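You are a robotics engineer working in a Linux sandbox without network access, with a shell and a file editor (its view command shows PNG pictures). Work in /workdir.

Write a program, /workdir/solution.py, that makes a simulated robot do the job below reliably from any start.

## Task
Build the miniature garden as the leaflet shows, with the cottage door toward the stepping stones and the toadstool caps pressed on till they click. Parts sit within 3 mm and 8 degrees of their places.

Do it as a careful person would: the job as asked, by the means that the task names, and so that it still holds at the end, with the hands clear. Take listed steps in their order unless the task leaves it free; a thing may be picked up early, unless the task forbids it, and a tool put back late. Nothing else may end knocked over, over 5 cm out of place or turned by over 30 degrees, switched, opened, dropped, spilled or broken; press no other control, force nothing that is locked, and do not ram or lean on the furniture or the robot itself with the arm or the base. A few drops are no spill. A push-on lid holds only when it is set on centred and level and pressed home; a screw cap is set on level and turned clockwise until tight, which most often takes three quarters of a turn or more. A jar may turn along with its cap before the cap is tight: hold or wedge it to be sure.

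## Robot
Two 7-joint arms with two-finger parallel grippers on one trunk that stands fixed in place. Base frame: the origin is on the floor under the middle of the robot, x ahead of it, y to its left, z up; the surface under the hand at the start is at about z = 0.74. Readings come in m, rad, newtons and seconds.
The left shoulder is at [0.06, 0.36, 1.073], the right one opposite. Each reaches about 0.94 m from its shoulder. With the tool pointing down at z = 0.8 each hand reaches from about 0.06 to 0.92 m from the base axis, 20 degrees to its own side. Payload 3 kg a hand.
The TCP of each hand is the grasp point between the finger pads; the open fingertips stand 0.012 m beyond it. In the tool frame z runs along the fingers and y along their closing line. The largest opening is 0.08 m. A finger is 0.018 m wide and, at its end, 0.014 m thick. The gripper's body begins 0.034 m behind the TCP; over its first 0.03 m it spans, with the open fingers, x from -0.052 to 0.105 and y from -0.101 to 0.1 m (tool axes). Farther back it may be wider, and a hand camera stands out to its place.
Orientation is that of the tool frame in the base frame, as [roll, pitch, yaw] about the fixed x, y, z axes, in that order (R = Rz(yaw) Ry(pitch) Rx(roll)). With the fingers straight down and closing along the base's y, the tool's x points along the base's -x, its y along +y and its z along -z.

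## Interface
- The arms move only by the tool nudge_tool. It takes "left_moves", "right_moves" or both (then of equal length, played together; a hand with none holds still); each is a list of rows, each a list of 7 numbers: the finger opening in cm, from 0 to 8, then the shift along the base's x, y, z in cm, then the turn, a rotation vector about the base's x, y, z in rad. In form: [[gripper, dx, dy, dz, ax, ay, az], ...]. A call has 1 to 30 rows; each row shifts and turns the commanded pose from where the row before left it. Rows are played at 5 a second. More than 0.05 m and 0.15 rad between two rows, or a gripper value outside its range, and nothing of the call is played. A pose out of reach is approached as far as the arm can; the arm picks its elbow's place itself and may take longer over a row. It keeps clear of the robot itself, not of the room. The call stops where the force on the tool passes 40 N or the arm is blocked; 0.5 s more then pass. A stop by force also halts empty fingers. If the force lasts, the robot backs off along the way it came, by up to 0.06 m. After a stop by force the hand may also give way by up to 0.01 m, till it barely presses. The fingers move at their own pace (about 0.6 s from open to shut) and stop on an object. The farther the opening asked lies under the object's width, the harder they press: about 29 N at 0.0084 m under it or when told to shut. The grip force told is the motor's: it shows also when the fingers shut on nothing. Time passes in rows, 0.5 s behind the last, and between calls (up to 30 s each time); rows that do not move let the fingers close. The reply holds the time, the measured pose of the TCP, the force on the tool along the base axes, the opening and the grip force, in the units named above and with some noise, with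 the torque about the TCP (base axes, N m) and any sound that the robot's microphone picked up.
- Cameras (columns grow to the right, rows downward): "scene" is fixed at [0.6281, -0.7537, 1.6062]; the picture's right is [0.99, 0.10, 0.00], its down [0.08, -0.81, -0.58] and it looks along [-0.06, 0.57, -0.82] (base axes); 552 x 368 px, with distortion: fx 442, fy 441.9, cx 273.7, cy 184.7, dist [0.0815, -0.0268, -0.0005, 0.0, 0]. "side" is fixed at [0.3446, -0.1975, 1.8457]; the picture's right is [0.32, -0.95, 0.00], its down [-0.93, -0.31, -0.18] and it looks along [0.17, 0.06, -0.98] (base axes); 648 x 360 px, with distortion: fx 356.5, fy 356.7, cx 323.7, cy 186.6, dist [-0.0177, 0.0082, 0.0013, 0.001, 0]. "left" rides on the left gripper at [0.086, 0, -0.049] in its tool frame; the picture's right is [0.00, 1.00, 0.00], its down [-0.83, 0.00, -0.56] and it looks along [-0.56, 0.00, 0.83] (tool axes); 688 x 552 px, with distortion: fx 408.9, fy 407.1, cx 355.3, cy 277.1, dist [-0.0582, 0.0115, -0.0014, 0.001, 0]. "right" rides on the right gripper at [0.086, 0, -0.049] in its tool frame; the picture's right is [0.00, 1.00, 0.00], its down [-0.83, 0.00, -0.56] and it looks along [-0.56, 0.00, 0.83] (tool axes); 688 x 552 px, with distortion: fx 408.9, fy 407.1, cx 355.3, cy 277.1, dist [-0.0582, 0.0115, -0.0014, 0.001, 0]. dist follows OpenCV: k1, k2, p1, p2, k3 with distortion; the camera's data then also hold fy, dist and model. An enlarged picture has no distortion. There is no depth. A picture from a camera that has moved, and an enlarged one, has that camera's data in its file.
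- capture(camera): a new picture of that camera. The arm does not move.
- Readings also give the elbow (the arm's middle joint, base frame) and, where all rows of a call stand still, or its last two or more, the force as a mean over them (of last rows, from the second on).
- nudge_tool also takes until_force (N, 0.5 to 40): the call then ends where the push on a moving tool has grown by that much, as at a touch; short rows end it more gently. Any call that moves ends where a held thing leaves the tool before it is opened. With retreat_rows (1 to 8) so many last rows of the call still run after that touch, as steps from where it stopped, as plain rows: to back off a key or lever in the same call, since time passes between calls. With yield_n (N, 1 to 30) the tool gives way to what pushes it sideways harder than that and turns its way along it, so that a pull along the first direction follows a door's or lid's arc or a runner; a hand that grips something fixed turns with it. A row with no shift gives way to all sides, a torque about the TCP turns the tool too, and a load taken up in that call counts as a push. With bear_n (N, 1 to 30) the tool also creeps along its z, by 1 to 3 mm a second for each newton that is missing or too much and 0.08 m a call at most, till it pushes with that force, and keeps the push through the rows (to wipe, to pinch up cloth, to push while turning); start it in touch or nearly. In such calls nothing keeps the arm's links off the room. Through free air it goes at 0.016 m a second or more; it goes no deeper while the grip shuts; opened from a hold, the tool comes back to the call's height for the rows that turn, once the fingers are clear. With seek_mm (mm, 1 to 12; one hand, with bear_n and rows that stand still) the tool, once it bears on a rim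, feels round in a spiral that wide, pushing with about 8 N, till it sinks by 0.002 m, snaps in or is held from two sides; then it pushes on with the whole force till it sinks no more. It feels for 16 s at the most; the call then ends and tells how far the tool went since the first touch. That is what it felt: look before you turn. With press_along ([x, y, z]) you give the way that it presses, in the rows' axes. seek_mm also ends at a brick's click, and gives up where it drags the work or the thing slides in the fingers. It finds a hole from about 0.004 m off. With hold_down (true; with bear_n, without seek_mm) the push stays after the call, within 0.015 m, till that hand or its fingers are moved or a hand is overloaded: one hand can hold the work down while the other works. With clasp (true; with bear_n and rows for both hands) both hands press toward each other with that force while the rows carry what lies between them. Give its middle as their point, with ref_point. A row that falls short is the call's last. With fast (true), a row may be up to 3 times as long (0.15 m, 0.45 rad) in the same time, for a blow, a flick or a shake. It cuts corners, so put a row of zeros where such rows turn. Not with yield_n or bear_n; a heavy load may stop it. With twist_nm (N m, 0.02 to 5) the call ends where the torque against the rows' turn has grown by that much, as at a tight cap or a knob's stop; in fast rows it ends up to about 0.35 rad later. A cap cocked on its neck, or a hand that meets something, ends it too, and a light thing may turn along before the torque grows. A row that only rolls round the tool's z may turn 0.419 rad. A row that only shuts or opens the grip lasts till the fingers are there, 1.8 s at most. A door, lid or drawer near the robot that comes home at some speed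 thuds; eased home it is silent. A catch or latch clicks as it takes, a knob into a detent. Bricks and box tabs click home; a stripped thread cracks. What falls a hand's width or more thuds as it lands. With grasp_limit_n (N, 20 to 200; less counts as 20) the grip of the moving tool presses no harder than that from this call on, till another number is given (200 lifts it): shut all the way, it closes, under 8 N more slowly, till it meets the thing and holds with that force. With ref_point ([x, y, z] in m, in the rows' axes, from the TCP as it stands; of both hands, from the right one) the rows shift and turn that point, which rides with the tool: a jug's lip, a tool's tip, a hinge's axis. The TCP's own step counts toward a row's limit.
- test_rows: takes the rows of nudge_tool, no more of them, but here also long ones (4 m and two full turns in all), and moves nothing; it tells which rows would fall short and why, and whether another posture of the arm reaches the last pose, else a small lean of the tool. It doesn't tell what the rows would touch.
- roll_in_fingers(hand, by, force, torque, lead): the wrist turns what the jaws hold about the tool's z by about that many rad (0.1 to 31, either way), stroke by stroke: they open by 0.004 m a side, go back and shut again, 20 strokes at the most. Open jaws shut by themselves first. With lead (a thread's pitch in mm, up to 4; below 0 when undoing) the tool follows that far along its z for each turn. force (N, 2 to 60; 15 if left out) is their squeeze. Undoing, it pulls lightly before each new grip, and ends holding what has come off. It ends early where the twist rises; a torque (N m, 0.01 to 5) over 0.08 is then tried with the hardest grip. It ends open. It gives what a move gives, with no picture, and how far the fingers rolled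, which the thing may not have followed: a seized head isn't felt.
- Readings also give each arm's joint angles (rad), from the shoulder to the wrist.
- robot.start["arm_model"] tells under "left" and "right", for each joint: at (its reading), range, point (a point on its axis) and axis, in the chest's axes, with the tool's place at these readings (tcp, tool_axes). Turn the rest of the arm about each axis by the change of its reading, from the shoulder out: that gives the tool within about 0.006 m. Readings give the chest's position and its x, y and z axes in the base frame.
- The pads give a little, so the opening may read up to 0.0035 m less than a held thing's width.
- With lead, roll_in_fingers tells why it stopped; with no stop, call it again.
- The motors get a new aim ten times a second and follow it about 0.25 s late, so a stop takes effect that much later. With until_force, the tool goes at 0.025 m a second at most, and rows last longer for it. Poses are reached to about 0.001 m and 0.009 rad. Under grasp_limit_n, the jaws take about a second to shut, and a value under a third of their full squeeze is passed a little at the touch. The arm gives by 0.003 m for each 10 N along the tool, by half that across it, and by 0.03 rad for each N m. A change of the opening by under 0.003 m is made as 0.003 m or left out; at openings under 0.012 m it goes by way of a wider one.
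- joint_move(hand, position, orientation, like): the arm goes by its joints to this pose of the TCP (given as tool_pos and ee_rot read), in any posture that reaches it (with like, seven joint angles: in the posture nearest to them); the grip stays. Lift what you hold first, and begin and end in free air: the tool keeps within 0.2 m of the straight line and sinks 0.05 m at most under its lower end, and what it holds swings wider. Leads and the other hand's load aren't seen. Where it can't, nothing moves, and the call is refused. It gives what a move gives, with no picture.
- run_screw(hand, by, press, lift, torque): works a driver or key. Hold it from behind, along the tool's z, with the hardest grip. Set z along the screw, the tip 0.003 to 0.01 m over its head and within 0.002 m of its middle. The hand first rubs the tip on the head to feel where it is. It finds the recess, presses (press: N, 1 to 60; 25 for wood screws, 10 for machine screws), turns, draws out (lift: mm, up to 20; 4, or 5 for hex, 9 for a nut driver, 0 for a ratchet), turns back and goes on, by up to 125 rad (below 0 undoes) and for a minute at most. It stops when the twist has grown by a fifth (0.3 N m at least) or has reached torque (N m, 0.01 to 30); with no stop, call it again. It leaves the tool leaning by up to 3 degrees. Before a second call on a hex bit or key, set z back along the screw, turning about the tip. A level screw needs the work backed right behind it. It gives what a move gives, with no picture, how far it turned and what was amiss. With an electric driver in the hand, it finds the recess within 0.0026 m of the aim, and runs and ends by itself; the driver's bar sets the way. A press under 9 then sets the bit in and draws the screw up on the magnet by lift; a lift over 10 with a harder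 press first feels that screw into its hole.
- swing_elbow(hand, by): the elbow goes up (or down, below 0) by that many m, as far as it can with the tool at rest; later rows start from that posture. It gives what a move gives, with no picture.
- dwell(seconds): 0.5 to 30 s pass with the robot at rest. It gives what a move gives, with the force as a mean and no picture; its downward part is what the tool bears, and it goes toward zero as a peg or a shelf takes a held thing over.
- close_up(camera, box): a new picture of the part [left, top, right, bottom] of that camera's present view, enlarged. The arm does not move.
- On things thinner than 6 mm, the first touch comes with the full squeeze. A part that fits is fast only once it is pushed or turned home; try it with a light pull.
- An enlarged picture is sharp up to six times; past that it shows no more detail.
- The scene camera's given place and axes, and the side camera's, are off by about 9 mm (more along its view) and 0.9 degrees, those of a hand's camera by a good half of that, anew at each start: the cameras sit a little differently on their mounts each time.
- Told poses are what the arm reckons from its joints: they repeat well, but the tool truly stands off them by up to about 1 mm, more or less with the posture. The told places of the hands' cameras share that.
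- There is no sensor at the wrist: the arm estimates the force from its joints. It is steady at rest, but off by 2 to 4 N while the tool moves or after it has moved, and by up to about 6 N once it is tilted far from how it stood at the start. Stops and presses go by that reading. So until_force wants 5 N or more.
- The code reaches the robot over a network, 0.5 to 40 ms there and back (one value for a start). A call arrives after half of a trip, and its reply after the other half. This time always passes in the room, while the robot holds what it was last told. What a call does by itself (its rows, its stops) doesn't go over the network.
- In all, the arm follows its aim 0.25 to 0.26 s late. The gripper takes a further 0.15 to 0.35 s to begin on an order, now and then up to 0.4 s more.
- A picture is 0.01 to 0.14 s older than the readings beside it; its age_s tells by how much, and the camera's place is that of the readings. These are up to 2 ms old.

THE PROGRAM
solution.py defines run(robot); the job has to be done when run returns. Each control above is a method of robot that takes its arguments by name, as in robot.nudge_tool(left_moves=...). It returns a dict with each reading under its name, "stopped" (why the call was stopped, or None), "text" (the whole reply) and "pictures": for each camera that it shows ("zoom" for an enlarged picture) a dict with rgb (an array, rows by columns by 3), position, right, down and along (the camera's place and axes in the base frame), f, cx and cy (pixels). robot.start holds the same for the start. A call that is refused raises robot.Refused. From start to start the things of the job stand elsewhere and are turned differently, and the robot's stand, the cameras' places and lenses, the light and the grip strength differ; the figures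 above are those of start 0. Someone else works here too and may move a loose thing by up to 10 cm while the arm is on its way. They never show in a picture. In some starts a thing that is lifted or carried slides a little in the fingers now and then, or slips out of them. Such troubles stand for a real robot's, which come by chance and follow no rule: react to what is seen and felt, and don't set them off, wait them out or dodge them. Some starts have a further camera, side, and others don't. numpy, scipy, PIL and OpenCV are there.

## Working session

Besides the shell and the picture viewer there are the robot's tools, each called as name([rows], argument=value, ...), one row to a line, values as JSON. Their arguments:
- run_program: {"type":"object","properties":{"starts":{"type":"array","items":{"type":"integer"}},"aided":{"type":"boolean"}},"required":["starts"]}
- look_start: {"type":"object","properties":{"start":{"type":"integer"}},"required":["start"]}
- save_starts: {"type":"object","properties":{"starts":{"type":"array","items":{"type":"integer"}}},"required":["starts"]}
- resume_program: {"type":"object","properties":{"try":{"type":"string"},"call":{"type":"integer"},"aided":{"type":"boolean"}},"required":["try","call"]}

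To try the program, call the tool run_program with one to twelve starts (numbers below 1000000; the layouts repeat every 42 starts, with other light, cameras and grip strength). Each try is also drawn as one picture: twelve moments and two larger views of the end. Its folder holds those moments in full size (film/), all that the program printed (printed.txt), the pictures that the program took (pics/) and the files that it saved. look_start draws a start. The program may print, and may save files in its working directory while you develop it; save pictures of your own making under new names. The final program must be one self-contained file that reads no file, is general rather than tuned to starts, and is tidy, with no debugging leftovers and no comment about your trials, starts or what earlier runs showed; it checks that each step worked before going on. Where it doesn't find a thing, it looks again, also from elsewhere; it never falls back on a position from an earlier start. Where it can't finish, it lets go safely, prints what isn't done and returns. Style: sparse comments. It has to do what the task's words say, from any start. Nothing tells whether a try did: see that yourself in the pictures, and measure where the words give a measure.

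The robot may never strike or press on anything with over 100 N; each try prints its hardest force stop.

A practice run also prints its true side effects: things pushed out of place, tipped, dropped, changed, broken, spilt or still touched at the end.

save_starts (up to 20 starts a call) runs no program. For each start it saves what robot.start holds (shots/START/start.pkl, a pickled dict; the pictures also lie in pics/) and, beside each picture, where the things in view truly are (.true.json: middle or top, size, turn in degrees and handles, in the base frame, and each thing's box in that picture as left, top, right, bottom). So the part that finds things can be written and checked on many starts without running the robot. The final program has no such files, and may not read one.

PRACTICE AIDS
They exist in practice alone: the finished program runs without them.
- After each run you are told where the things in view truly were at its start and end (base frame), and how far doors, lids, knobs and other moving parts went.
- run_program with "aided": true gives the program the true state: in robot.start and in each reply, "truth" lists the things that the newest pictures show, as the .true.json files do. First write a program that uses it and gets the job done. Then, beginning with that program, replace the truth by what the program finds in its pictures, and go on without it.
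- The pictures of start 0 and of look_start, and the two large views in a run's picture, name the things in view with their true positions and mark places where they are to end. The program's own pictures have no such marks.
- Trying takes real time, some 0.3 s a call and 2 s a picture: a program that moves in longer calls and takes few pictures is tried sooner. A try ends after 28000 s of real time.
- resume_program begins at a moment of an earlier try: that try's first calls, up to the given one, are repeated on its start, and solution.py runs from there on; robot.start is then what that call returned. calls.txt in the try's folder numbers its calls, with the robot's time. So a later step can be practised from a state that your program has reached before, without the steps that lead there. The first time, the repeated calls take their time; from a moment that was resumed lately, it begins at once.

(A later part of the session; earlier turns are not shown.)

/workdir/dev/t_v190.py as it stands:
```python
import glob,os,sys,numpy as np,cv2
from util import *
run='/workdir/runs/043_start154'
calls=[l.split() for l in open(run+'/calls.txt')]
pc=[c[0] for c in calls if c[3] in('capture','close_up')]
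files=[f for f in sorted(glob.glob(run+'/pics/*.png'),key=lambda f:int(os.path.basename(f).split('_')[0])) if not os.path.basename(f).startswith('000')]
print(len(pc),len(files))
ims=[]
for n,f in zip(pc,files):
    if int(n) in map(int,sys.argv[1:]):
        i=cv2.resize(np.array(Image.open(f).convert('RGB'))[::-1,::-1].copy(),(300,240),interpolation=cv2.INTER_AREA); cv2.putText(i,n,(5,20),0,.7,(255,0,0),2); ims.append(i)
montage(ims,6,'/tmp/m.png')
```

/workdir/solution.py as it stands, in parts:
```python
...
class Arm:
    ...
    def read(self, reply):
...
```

run_program(starts=[154,165,166,170,172,176,177,179,181,182,183,184])

```text
start 154: the program ran to its end; ended at 744 s after 159 calls; force stops 0; side effects: none; picture: runs/044_start154/film.png
truly, at the start (base frame, m): garden base middle [0.605, -0.08, 0.752], turned -90.0 degrees; cottage middle [0.654, 0.201, 0.766], turned 156.0 degrees; footbridge middle [0.479, -0.338, 0.758], turned 159.0 degrees; picket fence middle [0.753, -0.295, 0.758], turned -167.0 degrees; picket fence middle [0.394, -0.294, 0.758], turned 130.0 degrees; fir trunk middle [0.678, 0.095, 0.774], turned -114.0 degrees; toadstool stem middle [0.483, -0.18, 0.757], turned 116.0 degrees; toadstool stem middle [0.726, -0.179, 0.757], turned -145.0 degrees; lamp post middle [0.805, 0.147, 0.773], turned -123.0 degrees; cottage roof middle [0.55, 0.205, 0.755], turned 155.0 degrees; chimney middle [0.731, 0.114, 0.759], turned -131.0 degrees; lower fir tier middle [0.899, 0.169, 0.752], turned 23.0 degrees; fir top middle [0.767, -0.044, 0.761], turned 54.0 degrees; toadstool cap middle [0.599, -0.492, 0.749], turned 145.0 degrees; toadstool cap middle [0.664, -0.324, 0.749], turned 32.0 degrees; plant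 cup middle [0.635, 0.402, 0.773], turned -90.0 degrees
truly, at the end (base frame, m): garden base middle [0.605, -0.08, 0.752], turned -90.0 degrees; cottage middle [0.645, -0.06, 0.776], turned -90.0 degrees; footbridge middle [0.479, -0.338, 0.758], turned 159.0 degrees; picket fence middle [0.753, -0.295, 0.758], turned -167.0 degrees; picket fence middle [0.394, -0.294, 0.758], turned 130.0 degrees; fir trunk middle [0.65, 0.014, 0.784], turned -119.0 degrees; toadstool stem middle [0.483, -0.18, 0.757], turned 116.0 degrees; toadstool stem middle [0.726, -0.179, 0.757], turned -145.0 degrees; lamp post middle [0.805, 0.147, 0.773], turned -123.0 degrees; cottage roof middle [0.55, 0.205, 0.755], turned 155.0 degrees; chimney middle [0.731, 0.114, 0.759], turned -131.0 degrees; lower fir tier middle [0.924, 0.156, 0.752], turned 3.0 degrees; fir top middle [0.767, -0.044, 0.761], turned 54.0 degrees; toadstool cap middle [0.599, -0.492, 0.749], turned 145.0 degrees; toadstool cap middle [0.664, -0.324, 0.749], turned 32.0 degrees; middle slate middle [0.623, 0.6, 0.745], turned -90.0 degrees
Trying again: the lower fir tier was not gripped well.
Trying again: the lower fir tier cannot be grasped.
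Trying again: the lower fir tier cannot be grasped.
Trying again: the lower fir tier cannot be grasped.
Trying again: the lower fir tier cannot be grasped.
Trying again: the lower fir tier cannot be grasped.
Trying again: the lower fir tier cannot be grasped.
Trying again: the lower fir tier cannot be grasped.
Trying again: the lower fir tier cannot be grasped.
Trying again: the lower fir tier cannot be grasped.
Trying again: the lower fir tier cannot be grasped.
Trying again: the lower fir tier cannot be grasped.
Trying again: the lower fir tier cannot be grasped.
Trying again: the lower fir tier cannot be grasped.
Trying again: the lower fir tier cannot be grasped.
Trying again: the lower fir tier cannot be grasped.
Stopped: too many attempts have failed.
Not done: lower fir tier, cottage roof, fir top, chimney, footbridge, lamp post, picket fence, picket fence, toadstool stem, toadstool stem, toadstool cap, toadstool cap

start 165: the program ran to its end; ended at 746 s after 348 calls; force stops 0; side effects: none; picture: runs/044_start165/film.png
truly, at the start (base frame, m): garden base middle [0.542, -0.034, 0.752], turned -131.0 degrees; cottage middle [0.65, 0.231, 0.766], turned 166.0 degrees; footbridge middle [0.744, -0.271, 0.758], turned 180.0 degrees; picket fence middle [0.494, -0.247, 0.758], turned -158.0 degrees; picket fence middle [0.763, 0.011, 0.758], turned -141.0 degrees; fir trunk middle [0.768, 0.163, 0.774], turned -120.0 degrees; toadstool stem middle [0.861, -0.372, 0.757], turned 63.0 degrees; toadstool stem middle [0.713, -0.213, 0.757], turned 164.0 degrees; lamp post middle [0.78, 0.238, 0.773], turned -86.0 degrees; cottage roof middle [0.816, 0.296, 0.755], turned -156.0 degrees; chimney middle [0.722, 0.343, 0.759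], turned -109.0 degrees; lower fir tier middle [0.48, 0.22, 0.752], turned -15.0 degrees; fir top middle [0.759, 0.107, 0.761], turned -171.0 degrees; toadstool cap middle [0.915, -0.282, 0.749], turned 128.0 degrees; toadstool cap middle [0.603, -0.256, 0.749], turned 134.0 degrees; plant cup middle [0.685, 0.452, 0.773], turned -90.0 degrees
truly, at the end (base frame, m): garden base middle [0.542, -0.034, 0.752], turned -131.0 degrees; cottage middle [0.585, -0.045, 0.776], turned -130.0 degrees; footbridge middle [0.489, -0.035, 0.768], turned -131.0 degrees; picket fence middle [0.549, 0.075, 0.768], turned 49.0 degrees; picket fence middle [0.532, -0.147, 0.768], turned 50.0 degrees; fir trunk middle [0.638, 0.008, 0.784], turned -131.0 degrees; toadstool stem middle [0.521, -0.093, 0.767], turned 67.0 degrees; toadstool stem middle [0.591, 0.046, 0.767], turned -97.0 degrees; lamp post middle [0.459, -0.1, 0.783], turned -131.0 degrees; cottage roof middle [0.585, -0.045, 0.81], turned -130.0 degrees; chimney middle [0.585, -0.046, 0.829], turned -130.0 degrees; lower fir tier middle [0.637, 0.007, 0.792], turned -40.0 degrees; fir top middle [0.637, 0.008, 0.825], turned 99.0 degrees; toadstool cap middle [0.521, -0.093, 0.788], turned -173.0 degrees; toadstool cap middle [0.591, 0.046, 0.788], turned -131.0 degrees; plant cup middle [0.685, 0.452, 0.773], turned -90.0 degrees
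The garden is built.

start 166: the program ran to its end; ended at 816 s after 371 calls; force stops 0; side effects: none; picture: runs/044_start166/film.png
truly, at the start (base frame, m): garden base middle [0.484, -0.039, 0.752], turned 175.0 degrees; cottage middle [0.77, -0.085, 0.766], turned -22.0 degrees; footbridge middle [0.683, -0.064, 0.758], turned -136.0 degrees; picket fence middle [0.752, -0.22, 0.758], turned -104.0 degrees; picket fence middle [0.447, -0.203, 0.758], turned -87.0 degrees; fir trunk middle [0.674, 0.125, 0.774], turned -114.0 degrees; toadstool stem middle [0.574, -0.313, 0.757], turned 58.0 degrees; toadstool stem middle [0.787, -0.385, 0.757], turned -26.0 degrees; lamp post middle [0.716, 0.166, 0.773], turned -108.0 degrees; cottage roof middle [0.522, 0.31, 0.755], turned 22.0 degrees; chimney middle [0.587, 0.271, 0.759], turned 17.0 degrees; lower fir tier middle [0.723, 0.261, 0.752], turned 98.0 degrees; fir top middle [0.664, -0.138, 0.761], turned 58.0 degrees; toadstool cap middle [0.7, -0.345, 0.749], turned 85.0 degrees; toadstool cap middle [0.88, -0.348, 0.749], turned 38.0 degrees; spout middle [0.56, 0.395, 0.754], turned -90.0 degrees
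truly, at the end (base frame, m): garden base middle [0.484, -0.039, 0.752], turned 175.0 degrees; cottage middle [0.501, -0.08, 0.776], turned 175.0 degrees; footbridge middle [0.453, 0.004, 0.768], turned 175.0 degrees; picket fence middle [0.387, -0.096, 0.768], turned -5.0 degrees; picket fence middle [0.578, 0.019, 0.768], turned -5.0 degrees; fir trunk middle [0.574, -0.092, 0.784], turned -135.0 degrees; toadstool stem middle [0.577, -0.032, 0.767], turned 106.0 degrees; toadstool stem middle [0.425, -0.056, 0.767], turned 160.0 degrees; lamp post middle [0.382, -0.01, 0.783], turned -95.0 degrees; cottage roof middle [0.501, -0.081, 0.81], turned -6.0 degrees; chimney middle [0.5, -0.08, 0.829], turned -5.0 degrees; lower fir tier middle [0.574, -0.092, 0.792], turned 65.0 degrees; fir top middle [0.574, -0.092, 0.825], turned 96.0 degrees; toadstool cap middle [0.577, -0.032, 0.788], turned 135.0 degrees; toadstool cap middle [0.425, -0.056, 0.788], turned 124.0 degrees; middle slate middle [0.623, 0.6, 0.745], turned -90.0 degrees
Trying again: the lower fir tier is not where it was.
Trying again: the left arm was stopped: stopped in row 15 (left hand): the held thing left the tool; the commanded pose is now the measured one.
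The garden is built.

start 170: the program ran to its end; ended at 780 s after 347 calls; force stops 0; side effects: none; picture: runs/044_start170/film.png
truly, at the start (base frame, m): garden base middle [0.661, -0.161, 0.752], turned -174.0 degrees; cottage middle [0.705, 0.039, 0.766], turned -58.0 degrees; footbridge middle [0.591, -0.363, 0.758], turned 141.0 degrees; picket fence middle [0.702, -0.371, 0.758], turned -2.0 degrees; picket fence middle [0.448, -0.06, 0.758], turned 115.0 degrees; fir trunk middle [0.524, 0.071, 0.774], turned -107.0 degrees; toadstool stem middle [0.496, -0.487, 0.757], turned -31.0 degrees; toadstool stem middle [0.504, -0.429, 0.757], turned -140.0 degrees; lamp post middle [0.772, 0.164, 0.773], turned -120.0 degrees; cottage roof middle [0.701, 0.213, 0.755], turned -100.0 degrees; chimney middle [0.689, 0.101, 0.759], turned 122.0 degrees; lower fir tier middle [0.507, 0.13, 0.752], turned 86.0 degrees; fir top middle [0.343, 0.137, 0.761], turned 87.0 degrees; toadstool cap middle [0.7, -0.565, 0.749], turned 147.0 degrees; toadstool cap middle [0.676, -0.48, 0.749], turned 40.0 degrees; spout middle [0.56, 0.345, 0.754], turned -90.0 degrees
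truly, at the end (base frame, m): garden base middle [0.661, -0.161, 0.752], turned -174.0 degrees; cottage middle [0.685, -0.199, 0.776], turned -173.0 degrees; footbridge middle [0.621, -0.125, 0.768], turned 6.0 degrees; picket fence middle [0.576, -0.237, 0.768], turned 6.0 degrees; picket fence middle [0.741, -0.086, 0.768], turned 6.0 degrees; fir trunk middle [0.76, -0.196, 0.784], turned -136.0 degrees; toadstool stem middle [0.605, -0.189, 0.767], turned -148.0 degrees; lamp post middle [0.555, -0.153, 0.783], turned -174.0 degrees; cottage roof middle [0.685, -0.199, 0.81], turned 7.0 degrees; chimney middle [0.685, -0.2, 0.829], turned 97.0 degrees; lower fir tier middle [0.76, -0.195, 0.792], turned 57.0 degrees; fir top middle [0.76, -0.196, 0.825], turned 26.0 degrees; toadstool cap middle [0.751, -0.136, 0.788], turned -127.0 degrees; toadstool cap middle [0.605, -0.189, 0.788], turned 82.0 degrees; middle slate middle [0.623, 0.55, 0.745], turned -90.0 degrees; largest slate middle [0.54, 0.535, 0.745], turned -90.0 degrees
The garden is built.

start 172: the program ran to its end; ended at 856 s after 390 calls; force stops 0; side effects: none; picture: runs/044_start172/film.png
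truly, at the start (base frame, m): garden base middle [0.599, -0.183, 0.752], turned -88.0 degrees; cottage middle [0.519, 0.103, 0.766], turned -48.0 degrees; footbridge middle [0.414, -0.328, 0.758], turned -90.0 degrees; picket fence middle [0.554, -0.574, 0.758], turned -11.0 degrees; picket fence middle [0.798, -0.477, 0.758], turned 101.0 degrees; fir trunk middle [0.761, -0.076, 0.774], turned -112.0 degrees; toadstool stem middle [0.743, -0.165, 0.757], turned 98.0 degrees; toadstool stem middle [0.748, -0.306, 0.757], turned 78.0 degrees; lamp post middle [0.701, 0.054, 0.773], turned -61.0 degrees; cottage roof middle [0.755, 0.166, 0.755], turned 118.0 degrees; chimney middle [0.618, 0.151, 0.759], turned 56.0 degrees; lower fir tier middle [0.431, -0.054, 0.752], turned 136.0 degrees; fir top middle [0.39, 0.133, 0.761], turned 68.0 degrees; toadstool cap middle [0.582, -0.392, 0.749], turned -11.0 degrees; toadstool cap middle [0.681, -0.444, 0.749], turned 161.0 degrees; plant cup middle [0.635, 0.302, 0.773], turned -90.0 degrees
truly, at the end (base frame, m): garden base middle [0.599, -0.183, 0.752], turned -88.0 degrees; cottage middle [0.638, -0.162, 0.776], turned -88.0 degrees; footbridge middle [0.56, -0.219, 0.768], turned 92.0 degrees; picket fence middle [0.531, -0.097, 0.768], turned 92.0 degrees; picket fence middle [0.668, -0.272, 0.768], turned -88.0 degrees; fir trunk middle [0.641, -0.087, 0.784], turned -112.0 degrees; toadstool stem middle [0.623, -0.24, 0.767], turned 4.0 degrees; toadstool stem middle [0.582, -0.091, 0.767], turned 24.0 degrees; lamp post middle [0.582, -0.288, 0.783], turned -88.0 degrees; cottage roof middle [0.638, -0.163, 0.81], turned -88.0 degrees; chimney middle [0.638, -0.163, 0.829], turned 93.0 degrees;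 lower fir tier middle [0.64, -0.087, 0.792], turned 150.0 degrees; fir top middle [0.641, -0.088, 0.825], turned 52.0 degrees; toadstool cap middle [0.623, -0.24, 0.788], turned 51.0 degrees; toadstool cap middle [0.582, -0.091, 0.788], turned -37.0 degrees; middle slate middle [0.623, 0.5, 0.745], turned -90.0 degrees
The garden is built.

start 176: the program ran to its end; ended at 737 s after 347 calls; force stops 0; side effects: none; picture: runs/044_start176/film.png
truly, at the start (base frame, m): garden base middle [0.578, -0.024, 0.752], turned -82.0 degrees; cottage middle [0.42, 0.353, 0.766], turned -62.0 degrees; footbridge middle [0.528, -0.44, 0.758], turned 96.0 degrees; picket fence middle [0.506, -0.203, 0.758], turned -177.0 degrees; picket fence middle [0.616, -0.23, 0.758], turned 66.0 degrees; fir trunk middle [0.642, 0.164, 0.774], turned -106.0 degrees; toadstool stem middle [0.539, -0.25, 0.757], turned -3.0 degrees; toadstool stem middle [0.715, -0.258, 0.757], turned 51.0 degrees; lamp post middle [0.767, 0.213, 0.773], turned -75.0 degrees; cottage roof middle [0.733, 0.34, 0.755], turned -150.0 degrees; chimney middle [0.559, 0.323, 0.759], turned 94.0 degrees; lower fir tier middle [0.516, 0.244, 0.752], turned 28.0 degrees; fir top middle [0.732, 0.087, 0.761], turned 89.0 degrees; toadstool cap middle [0.751, -0.057, 0.749], turned 30.0 degrees; toadstool cap middle [0.661, -0.33, 0.749], turned 111.0 degrees; spout middle [0.56, 0.445, 0.754], turned -90.0 degrees
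truly, at the end (base frame, m): garden base middle [0.578, -0.024, 0.752], turned -82.0 degrees; cottage middle [0.615, 0.001, 0.776], turned -82.0 degrees; footbridge middle [0.543, -0.064, 0.768], turned 98.0 degrees; picket fence middle [0.501, 0.053, 0.768], turned -82.0 degrees; picket fence middle [0.656, -0.106, 0.768], turned 98.0 degrees; fir trunk middle [0.61, 0.075, 0.784], turned -118.0 degrees; toadstool stem middle [0.608, -0.079, 0.767], turned -49.0 degrees; toadstool stem middle [0.55, 0.065, 0.767], turned 14.0 degrees; lamp post middle [0.573, -0.13, 0.783], turned -172.0 degrees; cottage roof middle [0.615, 0.001, 0.81], turned -83.0 degrees; chimney middle [0.614, 0.001, 0.829], turned 8.0 degrees; lower fir tier middle [0.61, 0.076, 0.792], turned -3.0 degrees; fir top middle [0.61, 0.076, 0.825], turned 68.0 degrees; toadstool cap middle [0.55, 0.065, 0.788], turned -24.0 degrees; toadstool cap middle [0.608, -0.079, 0.788], turned 145.0 degrees; plant cup middle [0.635, 0.452, 0.773], turned -90.0 degrees
The garden is built.

start 177: the program ran to its end; ended at 747 s after 351 calls; force stops 0; side effects: none; picture: runs/044_start177/film.png
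truly, at the start (base frame, m): garden base middle [0.515, -0.086, 0.752], turned -75.0 degrees; cottage middle [0.706, 0.013, 0.766], turned 137.0 degrees; footbridge middle [0.701, -0.211, 0.758], turned 125.0 degrees; picket fence middle [0.566, -0.347, 0.758], turned 18.0 degrees; picket fence middle [0.691, -0.453, 0.758], turned -135.0 degrees; fir trunk middle [0.661, 0.101, 0.774], turned -93.0 degrees; toadstool stem middle [0.562, -0.425, 0.757], turned 77.0 degrees; toadstool stem middle [0.644, -0.399, 0.757], turned -162.0 degrees; lamp post middle [0.724, 0.174, 0.773], turned -97.0 degrees; cottage roof middle [0.592, 0.171, 0.755], turned 116.0 degrees; chimney middle [0.501, 0.33, 0.759], turned -112.0 degrees; lower fir tier middle [0.792, 0.225, 0.752], turned 26.0 degrees; fir top middle [0.764, 0.123, 0.761], turned -107.0 degrees; toadstool cap middle [0.548, -0.271, 0.749], turned -75.0 degrees; toadstool cap middle [0.861, -0.339, 0.749], turned -130.0 degrees; plant cup middle [0.635, 0.402, 0.773], turned -90.0 degrees
truly, at the end (base frame, m): garden base middle [0.515, -0.086, 0.752], turned -75.0 degrees; cottage middle [0.549, -0.057, 0.776], turned -75.0 degrees; footbridge middle [0.484, -0.129, 0.768], turned -75.0 degrees; picket fence middle [0.602, -0.158, 0.768], turned 104.0 degrees; picket fence middle [0.429, -0.017, 0.768], turned -75.0 degrees; fir trunk middle [0.534, 0.017, 0.784], turned -105.0 degrees; toadstool stem middle [0.551, -0.137, 0.767], turned 62.0 degrees; toadstool stem middle [0.478, 0.0, 0.767], turned 137.0 degrees; lamp post middle [0.521, -0.192, 0.783], turned -167.0 degrees; cottage roof middle [0.549, -0.057, 0.81], turned -75.0 degrees; chimney middle [0.55, -0.057, 0.829], turned -166.0 degrees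; lower fir tier middle [0.534, 0.017, 0.792], turned -25.0 degrees; fir top middle [0.534, 0.017, 0.825], turned -145.0 degrees; toadstool cap middle [0.478, 0.0, 0.788], turned -151.0 degrees; toadstool cap middle [0.551, -0.137, 0.788], turned -86.0 degrees; middle slate middle [0.623, 0.6, 0.745], turned -90.0 degrees
The garden is built.

start 179: the program ran to its end; ended at 770 s after 353 calls; force stops 0; side effects: none; picture: runs/044_start179/film.png
truly, at the start (base frame, m): garden base middle [0.653, -0.109, 0.752], turned -174.0 degrees; cottage middle [0.577, 0.064, 0.766], turned -72.0 degrees; footbridge middle [0.538, -0.471, 0.758], turned -71.0 degrees; picket fence middle [0.641, -0.39, 0.758], turned 68.0 degrees; picket fence middle [0.47, -0.119, 0.758], turned 94.0 degrees; fir trunk middle [0.674, 0.1, 0.774], turned -76.0 degrees; toadstool stem middle [0.712, -0.256, 0.757], turned -88.0 degrees; toadstool stem middle [0.696, -0.351, 0.757], turned -91.0 degrees; lamp post middle [0.624, 0.123, 0.773], turned -123.0 degrees; cottage roof middle [0.624, 0.194, 0.755], turned -115.0 degrees; chimney middle [0.407, 0.083, 0.759], turned -114.0 degrees; lower fir tier middle [0.424, 0.001, 0.752], turned 47.0 degrees; fir top middle [0.605, 0.309, 0.761], turned -164.0 degrees; toadstool cap middle [0.761, -0.425, 0.749], turned 144.0 degrees; toadstool cap middle [0.842, -0.428, 0.749], turned -149.0 degrees; plant cup middle [0.635, 0.402, 0.773], turned -90.0 degrees
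truly, at the end (base frame, m): garden base middle [0.653, -0.109, 0.752], turned -174.0 degrees; cottage middle [0.678, -0.146, 0.776], turned -174.0 degrees; footbridge middle [0.614, -0.073, 0.768], turned -174.0 degrees; picket fence middle [0.569, -0.184, 0.768], turned 6.0 degrees; picket fence middle [0.734, -0.034, 0.768], turned 6.0 degrees; fir trunk middle [0.752, -0.144, 0.784], turned -94.0 degrees; toadstool stem middle [0.598, -0.137, 0.767], turned 173.0 degrees; toadstool stem middle [0.743, -0.085, 0.767], turned -20.0 degrees; lamp post middle [0.548, -0.1, 0.783], turned -174.0 degrees; cottage roof middle [0.678, -0.146, 0.81], turned 6.0 degrees; chimney middle [0.678, -0.146, 0.829], turned -174.0 degrees; lower fir tier middle [0.752, -0.144, 0.792], turned 6.0 degrees; fir top middle [0.752, -0.144, 0.825], turned 56.0 degrees; toadstool cap middle [0.598, -0.137, 0.788], turned 175.0 degrees; toadstool cap middle [0.743, -0.085, 0.788], turned -78.0 degrees; middle slate middle [0.623, 0.6, 0.745], turned -90.0 degrees
The garden is built.

start 181: the program ran to its end; ended at 799 s after 387 calls; force stops 0; side effects: none; picture: runs/044_start181/film.png
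truly, at the start (base frame, m): garden base middle [0.426, -0.052, 0.752], turned 36.0 degrees; cottage middle [0.5, 0.162, 0.766], turned 133.0 degrees; footbridge middle [0.545, -0.258, 0.758], turned -50.0 degrees; picket fence middle [0.689, -0.021, 0.758], turned 175.0 degrees; picket fence middle [0.68, -0.277, 0.758], turned -125.0 degrees; fir trunk middle [0.562, 0.159, 0.774], turned -122.0 degrees; toadstool stem middle [0.766, -0.088, 0.757], turned 152.0 degrees; toadstool stem middle [0.488, -0.288, 0.757], turned -7.0 degrees; lamp post middle [0.731, 0.229, 0.773], turned -95.0 degrees; cottage roof middle [0.701, 0.064, 0.755], turned 26.0 degrees; chimney middle [0.763, 0.252, 0.759], turned 8.0 degrees; lower fir tier middle [0.655, 0.274, 0.752], turned 58.0 degrees; fir top middle [0.477, 0.358, 0.761], turned -46.0 degrees; toadstool cap middle [0.76, -0.005, 0.749], turned 177.0 degrees; toadstool cap middle [0.636, -0.079, 0.749], turned 93.0 degrees; leaflet middle [0.908, -0.048, 0.873], turned -89.0 degrees
truly, at the end (base frame, m): garden base middle [0.426, -0.052, 0.752], turned 36.0 degrees; cottage middle [0.387, -0.032, 0.776], turned 36.0 degrees; footbridge middle [0.478, -0.063, 0.768], turned -143.0 degrees; picket fence middle [0.395, -0.157, 0.768], turned 36.0 degrees; picket fence middle [0.461, 0.056, 0.768], turned -144.0 degrees; fir trunk middle [0.324, -0.072, 0.784], turned -157.0 degrees; toadstool stem middle [0.46, 0.0, 0.767], turned -63.0 degrees; toadstool stem middle [0.361, -0.118, 0.767], turned 54.0 degrees; lamp post middle [0.522, -0.007, 0.783], turned -144.0 degrees; cottage roof middle [0.387, -0.032, 0.81], turned 36.0 degrees; chimney middle [0.387, -0.032, 0.829], turned -144.0 degrees; lower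 fir tier middle [0.324, -0.072, 0.792], turned -23.0 degrees; fir top middle [0.324, -0.071, 0.825], turned -133.0 degrees; toadstool cap middle [0.46, 0.0, 0.788], turned 177.0 degrees; toadstool cap middle [0.361, -0.118, 0.788], turned 74.0 degrees; plant cup middle [0.635, 0.452, 0.773], turned -90.0 degrees
Trying again: the left arm was stopped: stopped in row 5 (left hand): the held thing left the tool; the commanded pose is now the measured one.
The garden is built.

start 182: the program ran to its end; ended at 778 s after 357 calls; force stops 0; side effects: none; picture: runs/044_start182/film.png
truly, at the start (base frame, m): garden base middle [0.605, 0.02, 0.752], turned -90.0 degrees; cottage middle [0.395, 0.066, 0.766], turned -154.0 degrees; footbridge middle [0.731, -0.286, 0.758], turned 171.0 degrees; picket fence middle [0.653, -0.264, 0.758], turned -133.0 degrees; picket fence middle [0.492, -0.172, 0.758], turned 37.0 degrees; fir trunk middle [0.576, 0.199, 0.774], turned -61.0 degrees; toadstool stem middle [0.81, -0.274, 0.757], turned -29.0 degrees; toadstool stem middle [0.565, -0.26, 0.757], turned -113.0 degrees; lamp post middle [0.653, 0.293, 0.773], turned -66.0 degrees; cottage roof middle [0.349, 0.214, 0.755], turned -23.0 degrees; chimney middle [0.657, 0.257, 0.759], turned 122.0 degrees; lower fir tier middle [0.526, 0.273, 0.752], turned -131.0 degrees; fir top middle [0.739, -0.078, 0.761], turned -46.0 degrees; toadstool cap middle [0.677, -0.194, 0.749], turned 102.0 degrees; toadstool cap middle [0.539, -0.338, 0.749], turned 103.0 degrees; leaflet middle [0.904, 0.015, 0.873], turned -87.0 degrees
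truly, at the end (base frame, m): garden base middle [0.605, 0.02, 0.752], turned -90.0 degrees; cottage middle [0.646, 0.04, 0.776], turned -90.0 degrees; footbridge middle [0.565, -0.015, 0.768], turned -90.0 degrees; picket fence middle [0.671, -0.072, 0.768], turned -90.0 degrees; picket fence middle [0.539, 0.109, 0.768], turned 90.0 degrees; fir trunk middle [0.65, 0.115, 0.784], turned -66.0 degrees; toadstool stem middle [0.59, 0.113, 0.767], turned -78.0 degrees; toadstool stem middle [0.627, -0.038, 0.767], turned -152.0 degrees; lamp post middle [0.585, -0.084, 0.783], turned -90.0 degrees; cottage roof middle [0.645, 0.04, 0.81], turned -90.0 degrees; chimney middle [0.645, 0.04, 0.829], turned 91.0 degrees; lower fir tier middle [0.651, 0.114, 0.792], turned -148.0 degrees; fir top middle [0.651, 0.115, 0.825], turned 40.0 degrees; toadstool cap middle [0.59, 0.113, 0.788], turned 37.0 degrees; toadstool cap middle [0.627, -0.038, 0.788], turned 135.0 degrees; plant cup middle [0.78, 0.505, 0.773], turned -90.0 degrees
The garden is built.

start 183: the program ran to its end; ended at 836 s after 388 calls; force stops 0; side effects: none; picture: runs/044_start183/film.png
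truly, at the start (base frame, m): garden base middle [0.593, 0.02, 0.752], turned 100.0 degrees; cottage middle [0.422, 0.349, 0.766], turned 174.0 degrees; footbridge middle [0.871, -0.247, 0.758], turned 35.0 degrees; picket fence middle [0.751, 0.022, 0.758], turned -179.0 degrees; picket fence middle [0.395, 0.001, 0.758], turned -120.0 degrees; fir trunk middle [0.538, 0.208, 0.774], turned -94.0 degrees; toadstool stem middle [0.681, -0.3, 0.757], turned -30.0 degrees; toadstool stem middle [0.575, -0.375, 0.757], turned -114.0 degrees; lamp post middle [0.724, 0.325, 0.773], turned -103.0 degrees; cottage roof middle [0.856, 0.348, 0.755], turned 66.0 degrees; chimney middle [0.363, 0.155, 0.759], turned 132.0 degrees; lower fir tier middle [0.591, 0.295, 0.752], turned -166.0 degrees; fir top middle [0.7, 0.211, 0.761], turned -47.0 degrees; toadstool cap middle [0.746, -0.164, 0.749], turned 49.0 degrees; toadstool cap middle [0.499, -0.272, 0.749], turned -104.0 degrees; plant cup middle [0.635, 0.502, 0.773], turned -90.0 degrees
truly, at the end (base frame, m): garden base middle [0.594, 0.02, 0.752], turned 100.0 degrees; cottage middle [0.557, -0.007, 0.776], turned 99.0 degrees; footbridge middle [0.627, 0.06, 0.768], turned 100.0 degrees; picket fence middle [0.513, 0.099, 0.768], turned 99.0 degrees; picket fence middle [0.673, -0.057, 0.768], turned 99.0 degrees; fir trunk middle [0.565, -0.08, 0.784], turned -115.0 degrees; toadstool stem middle [0.624, -0.069, 0.767], turned -55.0 degrees; toadstool stem middle [0.562, 0.073, 0.767], turned -174.0 degrees; lamp post middle [0.596, 0.125, 0.783], turned -81.0 degrees; cottage roof middle [0.557, -0.007, 0.81], turned 99.0 degrees; chimney middle [0.556, -0.008, 0.829], turned -171.0 degrees; lower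 fir tier middle [0.564, -0.08, 0.792], turned 149.0 degrees; fir top middle [0.564, -0.08, 0.825], turned -61.0 degrees; toadstool cap middle [0.624, -0.069, 0.788], turned 39.0 degrees; toadstool cap middle [0.562, 0.073, 0.788], turned -109.0 degrees; plant cup middle [0.635, 0.502, 0.773], turned -90.0 degrees
The garden is built.

start 184: the program ran to its end; ended at 751 s after 349 calls; force stops 0; side effects: none; picture: runs/044_start184/film.png
truly, at the start (base frame, m): garden base middle [0.536, 0.016, 0.752], turned -170.0 degrees; cottage middle [0.69, 0.351, 0.766], turned 116.0 degrees; footbridge middle [0.785, -0.259, 0.758], turned 1.0 degrees; picket fence middle [0.724, -0.093, 0.758], turned 59.0 degrees; picket fence middle [0.554, -0.319, 0.758], turned 125.0 degrees; fir trunk middle [0.628, 0.181, 0.774], turned -79.0 degrees; toadstool stem middle [0.49, -0.186, 0.757], turned 34.0 degrees; toadstool stem middle [0.614, -0.163, 0.757], turned 57.0 degrees; lamp post middle [0.706, 0.212, 0.773], turned -110.0 degrees; cottage roof middle [0.78, 0.054, 0.755], turned 126.0 degrees; chimney middle [0.605, 0.395, 0.759], turned -139.0 degrees; lower fir tier middle [0.806, 0.295, 0.752], turned -103.0 degrees; fir top middle [0.497, 0.177, 0.761], turned 50.0 degrees; toadstool cap middle [0.562, -0.148, 0.749], turned 3.0 degrees; toadstool cap middle [0.81, -0.04, 0.749], turned -79.0 degrees; spout middle [0.61, 0.445, 0.754], turned -90.0 degrees
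truly, at the end (base frame, m): garden base middle [0.536, 0.016, 0.752], turned -170.0 degrees; cottage middle [0.563, -0.019, 0.776], turned -170.0 degrees; footbridge middle [0.494, 0.049, 0.768], turned 10.0 degrees; picket fence middle [0.61, 0.097, 0.768], turned -169.0 degrees; picket fence middle [0.457, -0.065, 0.768], turned -170.0 degrees; fir trunk middle [0.636, -0.011, 0.784], turned -88.0 degrees; toadstool stem middle [0.624, 0.048, 0.767], turned 80.0 degrees; toadstool stem middle [0.483, -0.016, 0.767], turned 32.0 degrees; lamp post middle [0.43, 0.017, 0.783], turned -169.0 degrees; cottage roof middle [0.563, -0.019, 0.81], turned 10.0 degrees; chimney middle [0.563, -0.019, 0.829], turned -170.0 degrees; lower fir tier middle [0.636, -0.011, 0.792], turned -138.0 degrees; fir top middle [0.636, -0.011, 0.825], turned 121.0 degrees; toadstool cap middle [0.624, 0.048, 0.788], turned 38.0 degrees; toadstool cap middle [0.483, -0.016, 0.788], turned -135.0 degrees; plant cup middle [0.685, 0.452, 0.773], turned -90.0 degrees
Trying again: the toadstool cap is not where it was.
The garden is built.
```

```bash
cd /workdir; python3 dev/ends.py <<'EOF'
165: 542 -34 752 -131; 585 -45 776 -130; 489 -35 768 -131; 549 75 768 49; 532 -147 768 50; 638 8 784 -131; 521 -93 767 67; 591 46 767 -97; 459 -100 783 -131; 585 -45 810 -130; 585 -46 829 -130; 637 7 792 -40; 637 8 825 99; 521 -93 788 -173; 591 46 788 -131
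166: 484 -39 752 175; 501 -80 776 175; 453 4 768 175; 387 -96 768 -5; 578 19 768 -5; 574 -92 784 -135; 577 -32 767 106; 425 -56 767 160; 382 -10 783 -95; 501 -81 810 -6; 500 -80 829 -5; 574 -92 792 65; 574 -92 825 96; 577 -32 788 135; 425 -56 788 124
170: 661 -161 752 -174; 685 -199 776 -173; 621 -125 768 6; 576 -237 768 6; 741 -86 768 6; 760 -196 784 -136; 605 -189 767 -148; 751 -136 767 0; 555 -153 783 -174; 685 -199 810 7; 685 -200 829 97; 760 -195 792 57; 760 -196 825 26; 751 -136 788 -127; 605 -189 788 82
172: 599 -183 752 -88; 638 -162 776 -88; 560 -219 768 92; 531 -97 768 92; 668 -272 768 -88; 641 -87 784 -112; 623 -240 767 4; 582 -91 767 24; 582 -288 783 -88; 638 -163 810 -88; 638 -163 829 93; 640 -87 792 150; 641 -88 825 52; 623 -240 788 51; 582 -91 788 -37
176: 578 -24 752 -82; 615 1 776 -82; 543 -64 768 98; 501 53 768 -82; 656 -106 768 98; 610 75 784 -118; 608 -79 767 -49; 550 65 767 14; 573 -130 783 -172; 615 1 810 -83; 614 1 829 8; 610 76 792 -3; 610 76 825 68; 550 65 788 -24; 608 -79 788 145
177: 515 -86 752 -75; 549 -57 776 -75; 484 -129 768 -75; 602 -158 768 104; 429 -17 768 -75; 534 17 784 -105; 551 -137 767 62; 478 0 767 137; 521 -192 783 -167; 549 -57 810 -75; 550 -57 829 -166; 534 17 792 -25; 534 17 825 -145; 478 0 788 -151; 551 -137 788 -86
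179: 653 -109 752 -174; 678 -146 776 -174; 614 -73 768 -174; 569 -184 768 6; 734 -34 768 6; 752 -144 784 -94; 598 -137 767 173; 743 -85 767 -20; 548 -100 783 -174; 678 -146 810 6; 678 -146 829 -174; 752 -144 792 6; 752 -144 825 56; 598 -137 788 175; 743 -85 788 -78
181: 426 -52 752 36; 387 -32 776 36; 478 -63 768 -143; 395 -157 768 36; 461 56 768 -144; 324 -72 784 -157; 460 0 767 -63; 361 -118 767 54; 522 -7 783 -144; 387 -32 810 36; 387 -32 829 -144; 324 -72 792 -23; 324 -71 825 -133; 460 0 788 177; 361 -118 788 74
182: 605 20 752 -90; 646 40 776 -90; 565 -15 768 -90; 671 -72 768 -90; 539 109 768 90; 650 115 784 -66; 590 113 767 -78; 627 -38 767 -152; 585 -84 783 -90; 645 40 810 -90; 645 40 829 91; 651 114 792 -148; 651 115 825 40; 590 113 788 37; 627 -38 788 135
183: 594 20 752 100; 557 -7 776 99; 627 60 768 100; 513 99 768 99; 673 -57 768 99; 565 -80 784 -115; 624 -69 767 -55; 562 73 767 -174; 596 125 783 -81; 557 -7 810 99; 556 -8 829 -171; 564 -80 792 149; 564 -80 825 -61; 624 -69 788 39; 562 73 788 -109
184: 536 16 752 -170; 563 -19 776 -170; 494 49 768 10; 610 97 768 -169; 457 -65 768 -170; 636 -11 784 -88; 624 48 767 80; 483 -16 767 32; 430 17 783 -169; 563 -19 810 10; 563 -19 829 -170; 636 -11 792 -138; 636 -11 825 121; 624 48 788 38; 483 -16 788 -135
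EOF
cmp solution.py /tmp/final_044.py && cmp solution.py runs/044_start184/solution.py && echo "solution.py is the tried version"
cd dev; sed -i "s#043_start154#044_start154#; s#montage(ims,6#montage(ims,4#" t_v190.py; awk '$1>78&&$1<112{printf "%s:%s ", $1, substr($4,1,2)} END{print ""}' ../runs/044_start154/calls.txt; python3 t_v190.py $(seq 82 104)
```

```text
165 seats 14 xy 1.2 (fence) z 0.0 yaw 1.0
166 seats 14 xy 0.8 (fence) z 0.0 yaw 1.0
170 seats 14 xy 1.3 (chimney) z 0.0 yaw 1.0
172 seats 14 xy 1.4 (chimney) z 0.0 yaw 1.0
176 seats 14 xy 1.1 (fence) z 0.0 yaw 1.0
177 seats 14 xy 1.8 (bridge) z 0.0 yaw 2.0
179 seats 14 xy 1.2 (roof) z 0.0 yaw 0.0
181 seats 14 xy 1.4 (fence) z 0.0 yaw 1.0
182 seats 14 xy 1.4 (top) z 0.0 yaw 1.0
183 seats 14 xy 2.5 (chimney) z 0.0 yaw 1.0
184 seats 14 xy 1.4 (fence) z 0.0 yaw 1.0
solution.py is the tried version
79:cl 80:nu 81:cl 82:nu 83:cl 84:nu 85:nu 86:cl 87:nu 88:nu 89:nu 90:nu 91:nu 92:nu 93:ca 94:nu 95:ca 96:nu 97:ca 98:nu 99:cl 100:nu 101:cl 102:nu 103:cl 104:nu 105:cl 106:nu 107:cl 108:nu 109:cl 110:nu 111:cl 
65 65
```

View /tmp/m.png

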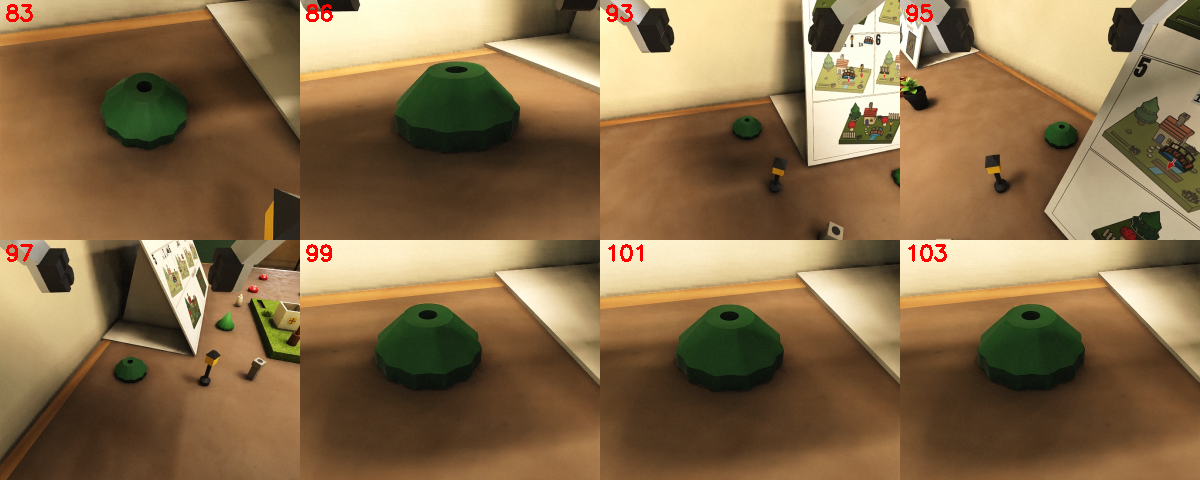

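```bash
cd /workdir; cmp solution.py /tmp/final_044.py && echo identical; python3 -c "import ast;ast.parse(open('solution.py').read());print('parses')"; wc -l solution.py
```

```text
identical
parses
2278 solution.py
```

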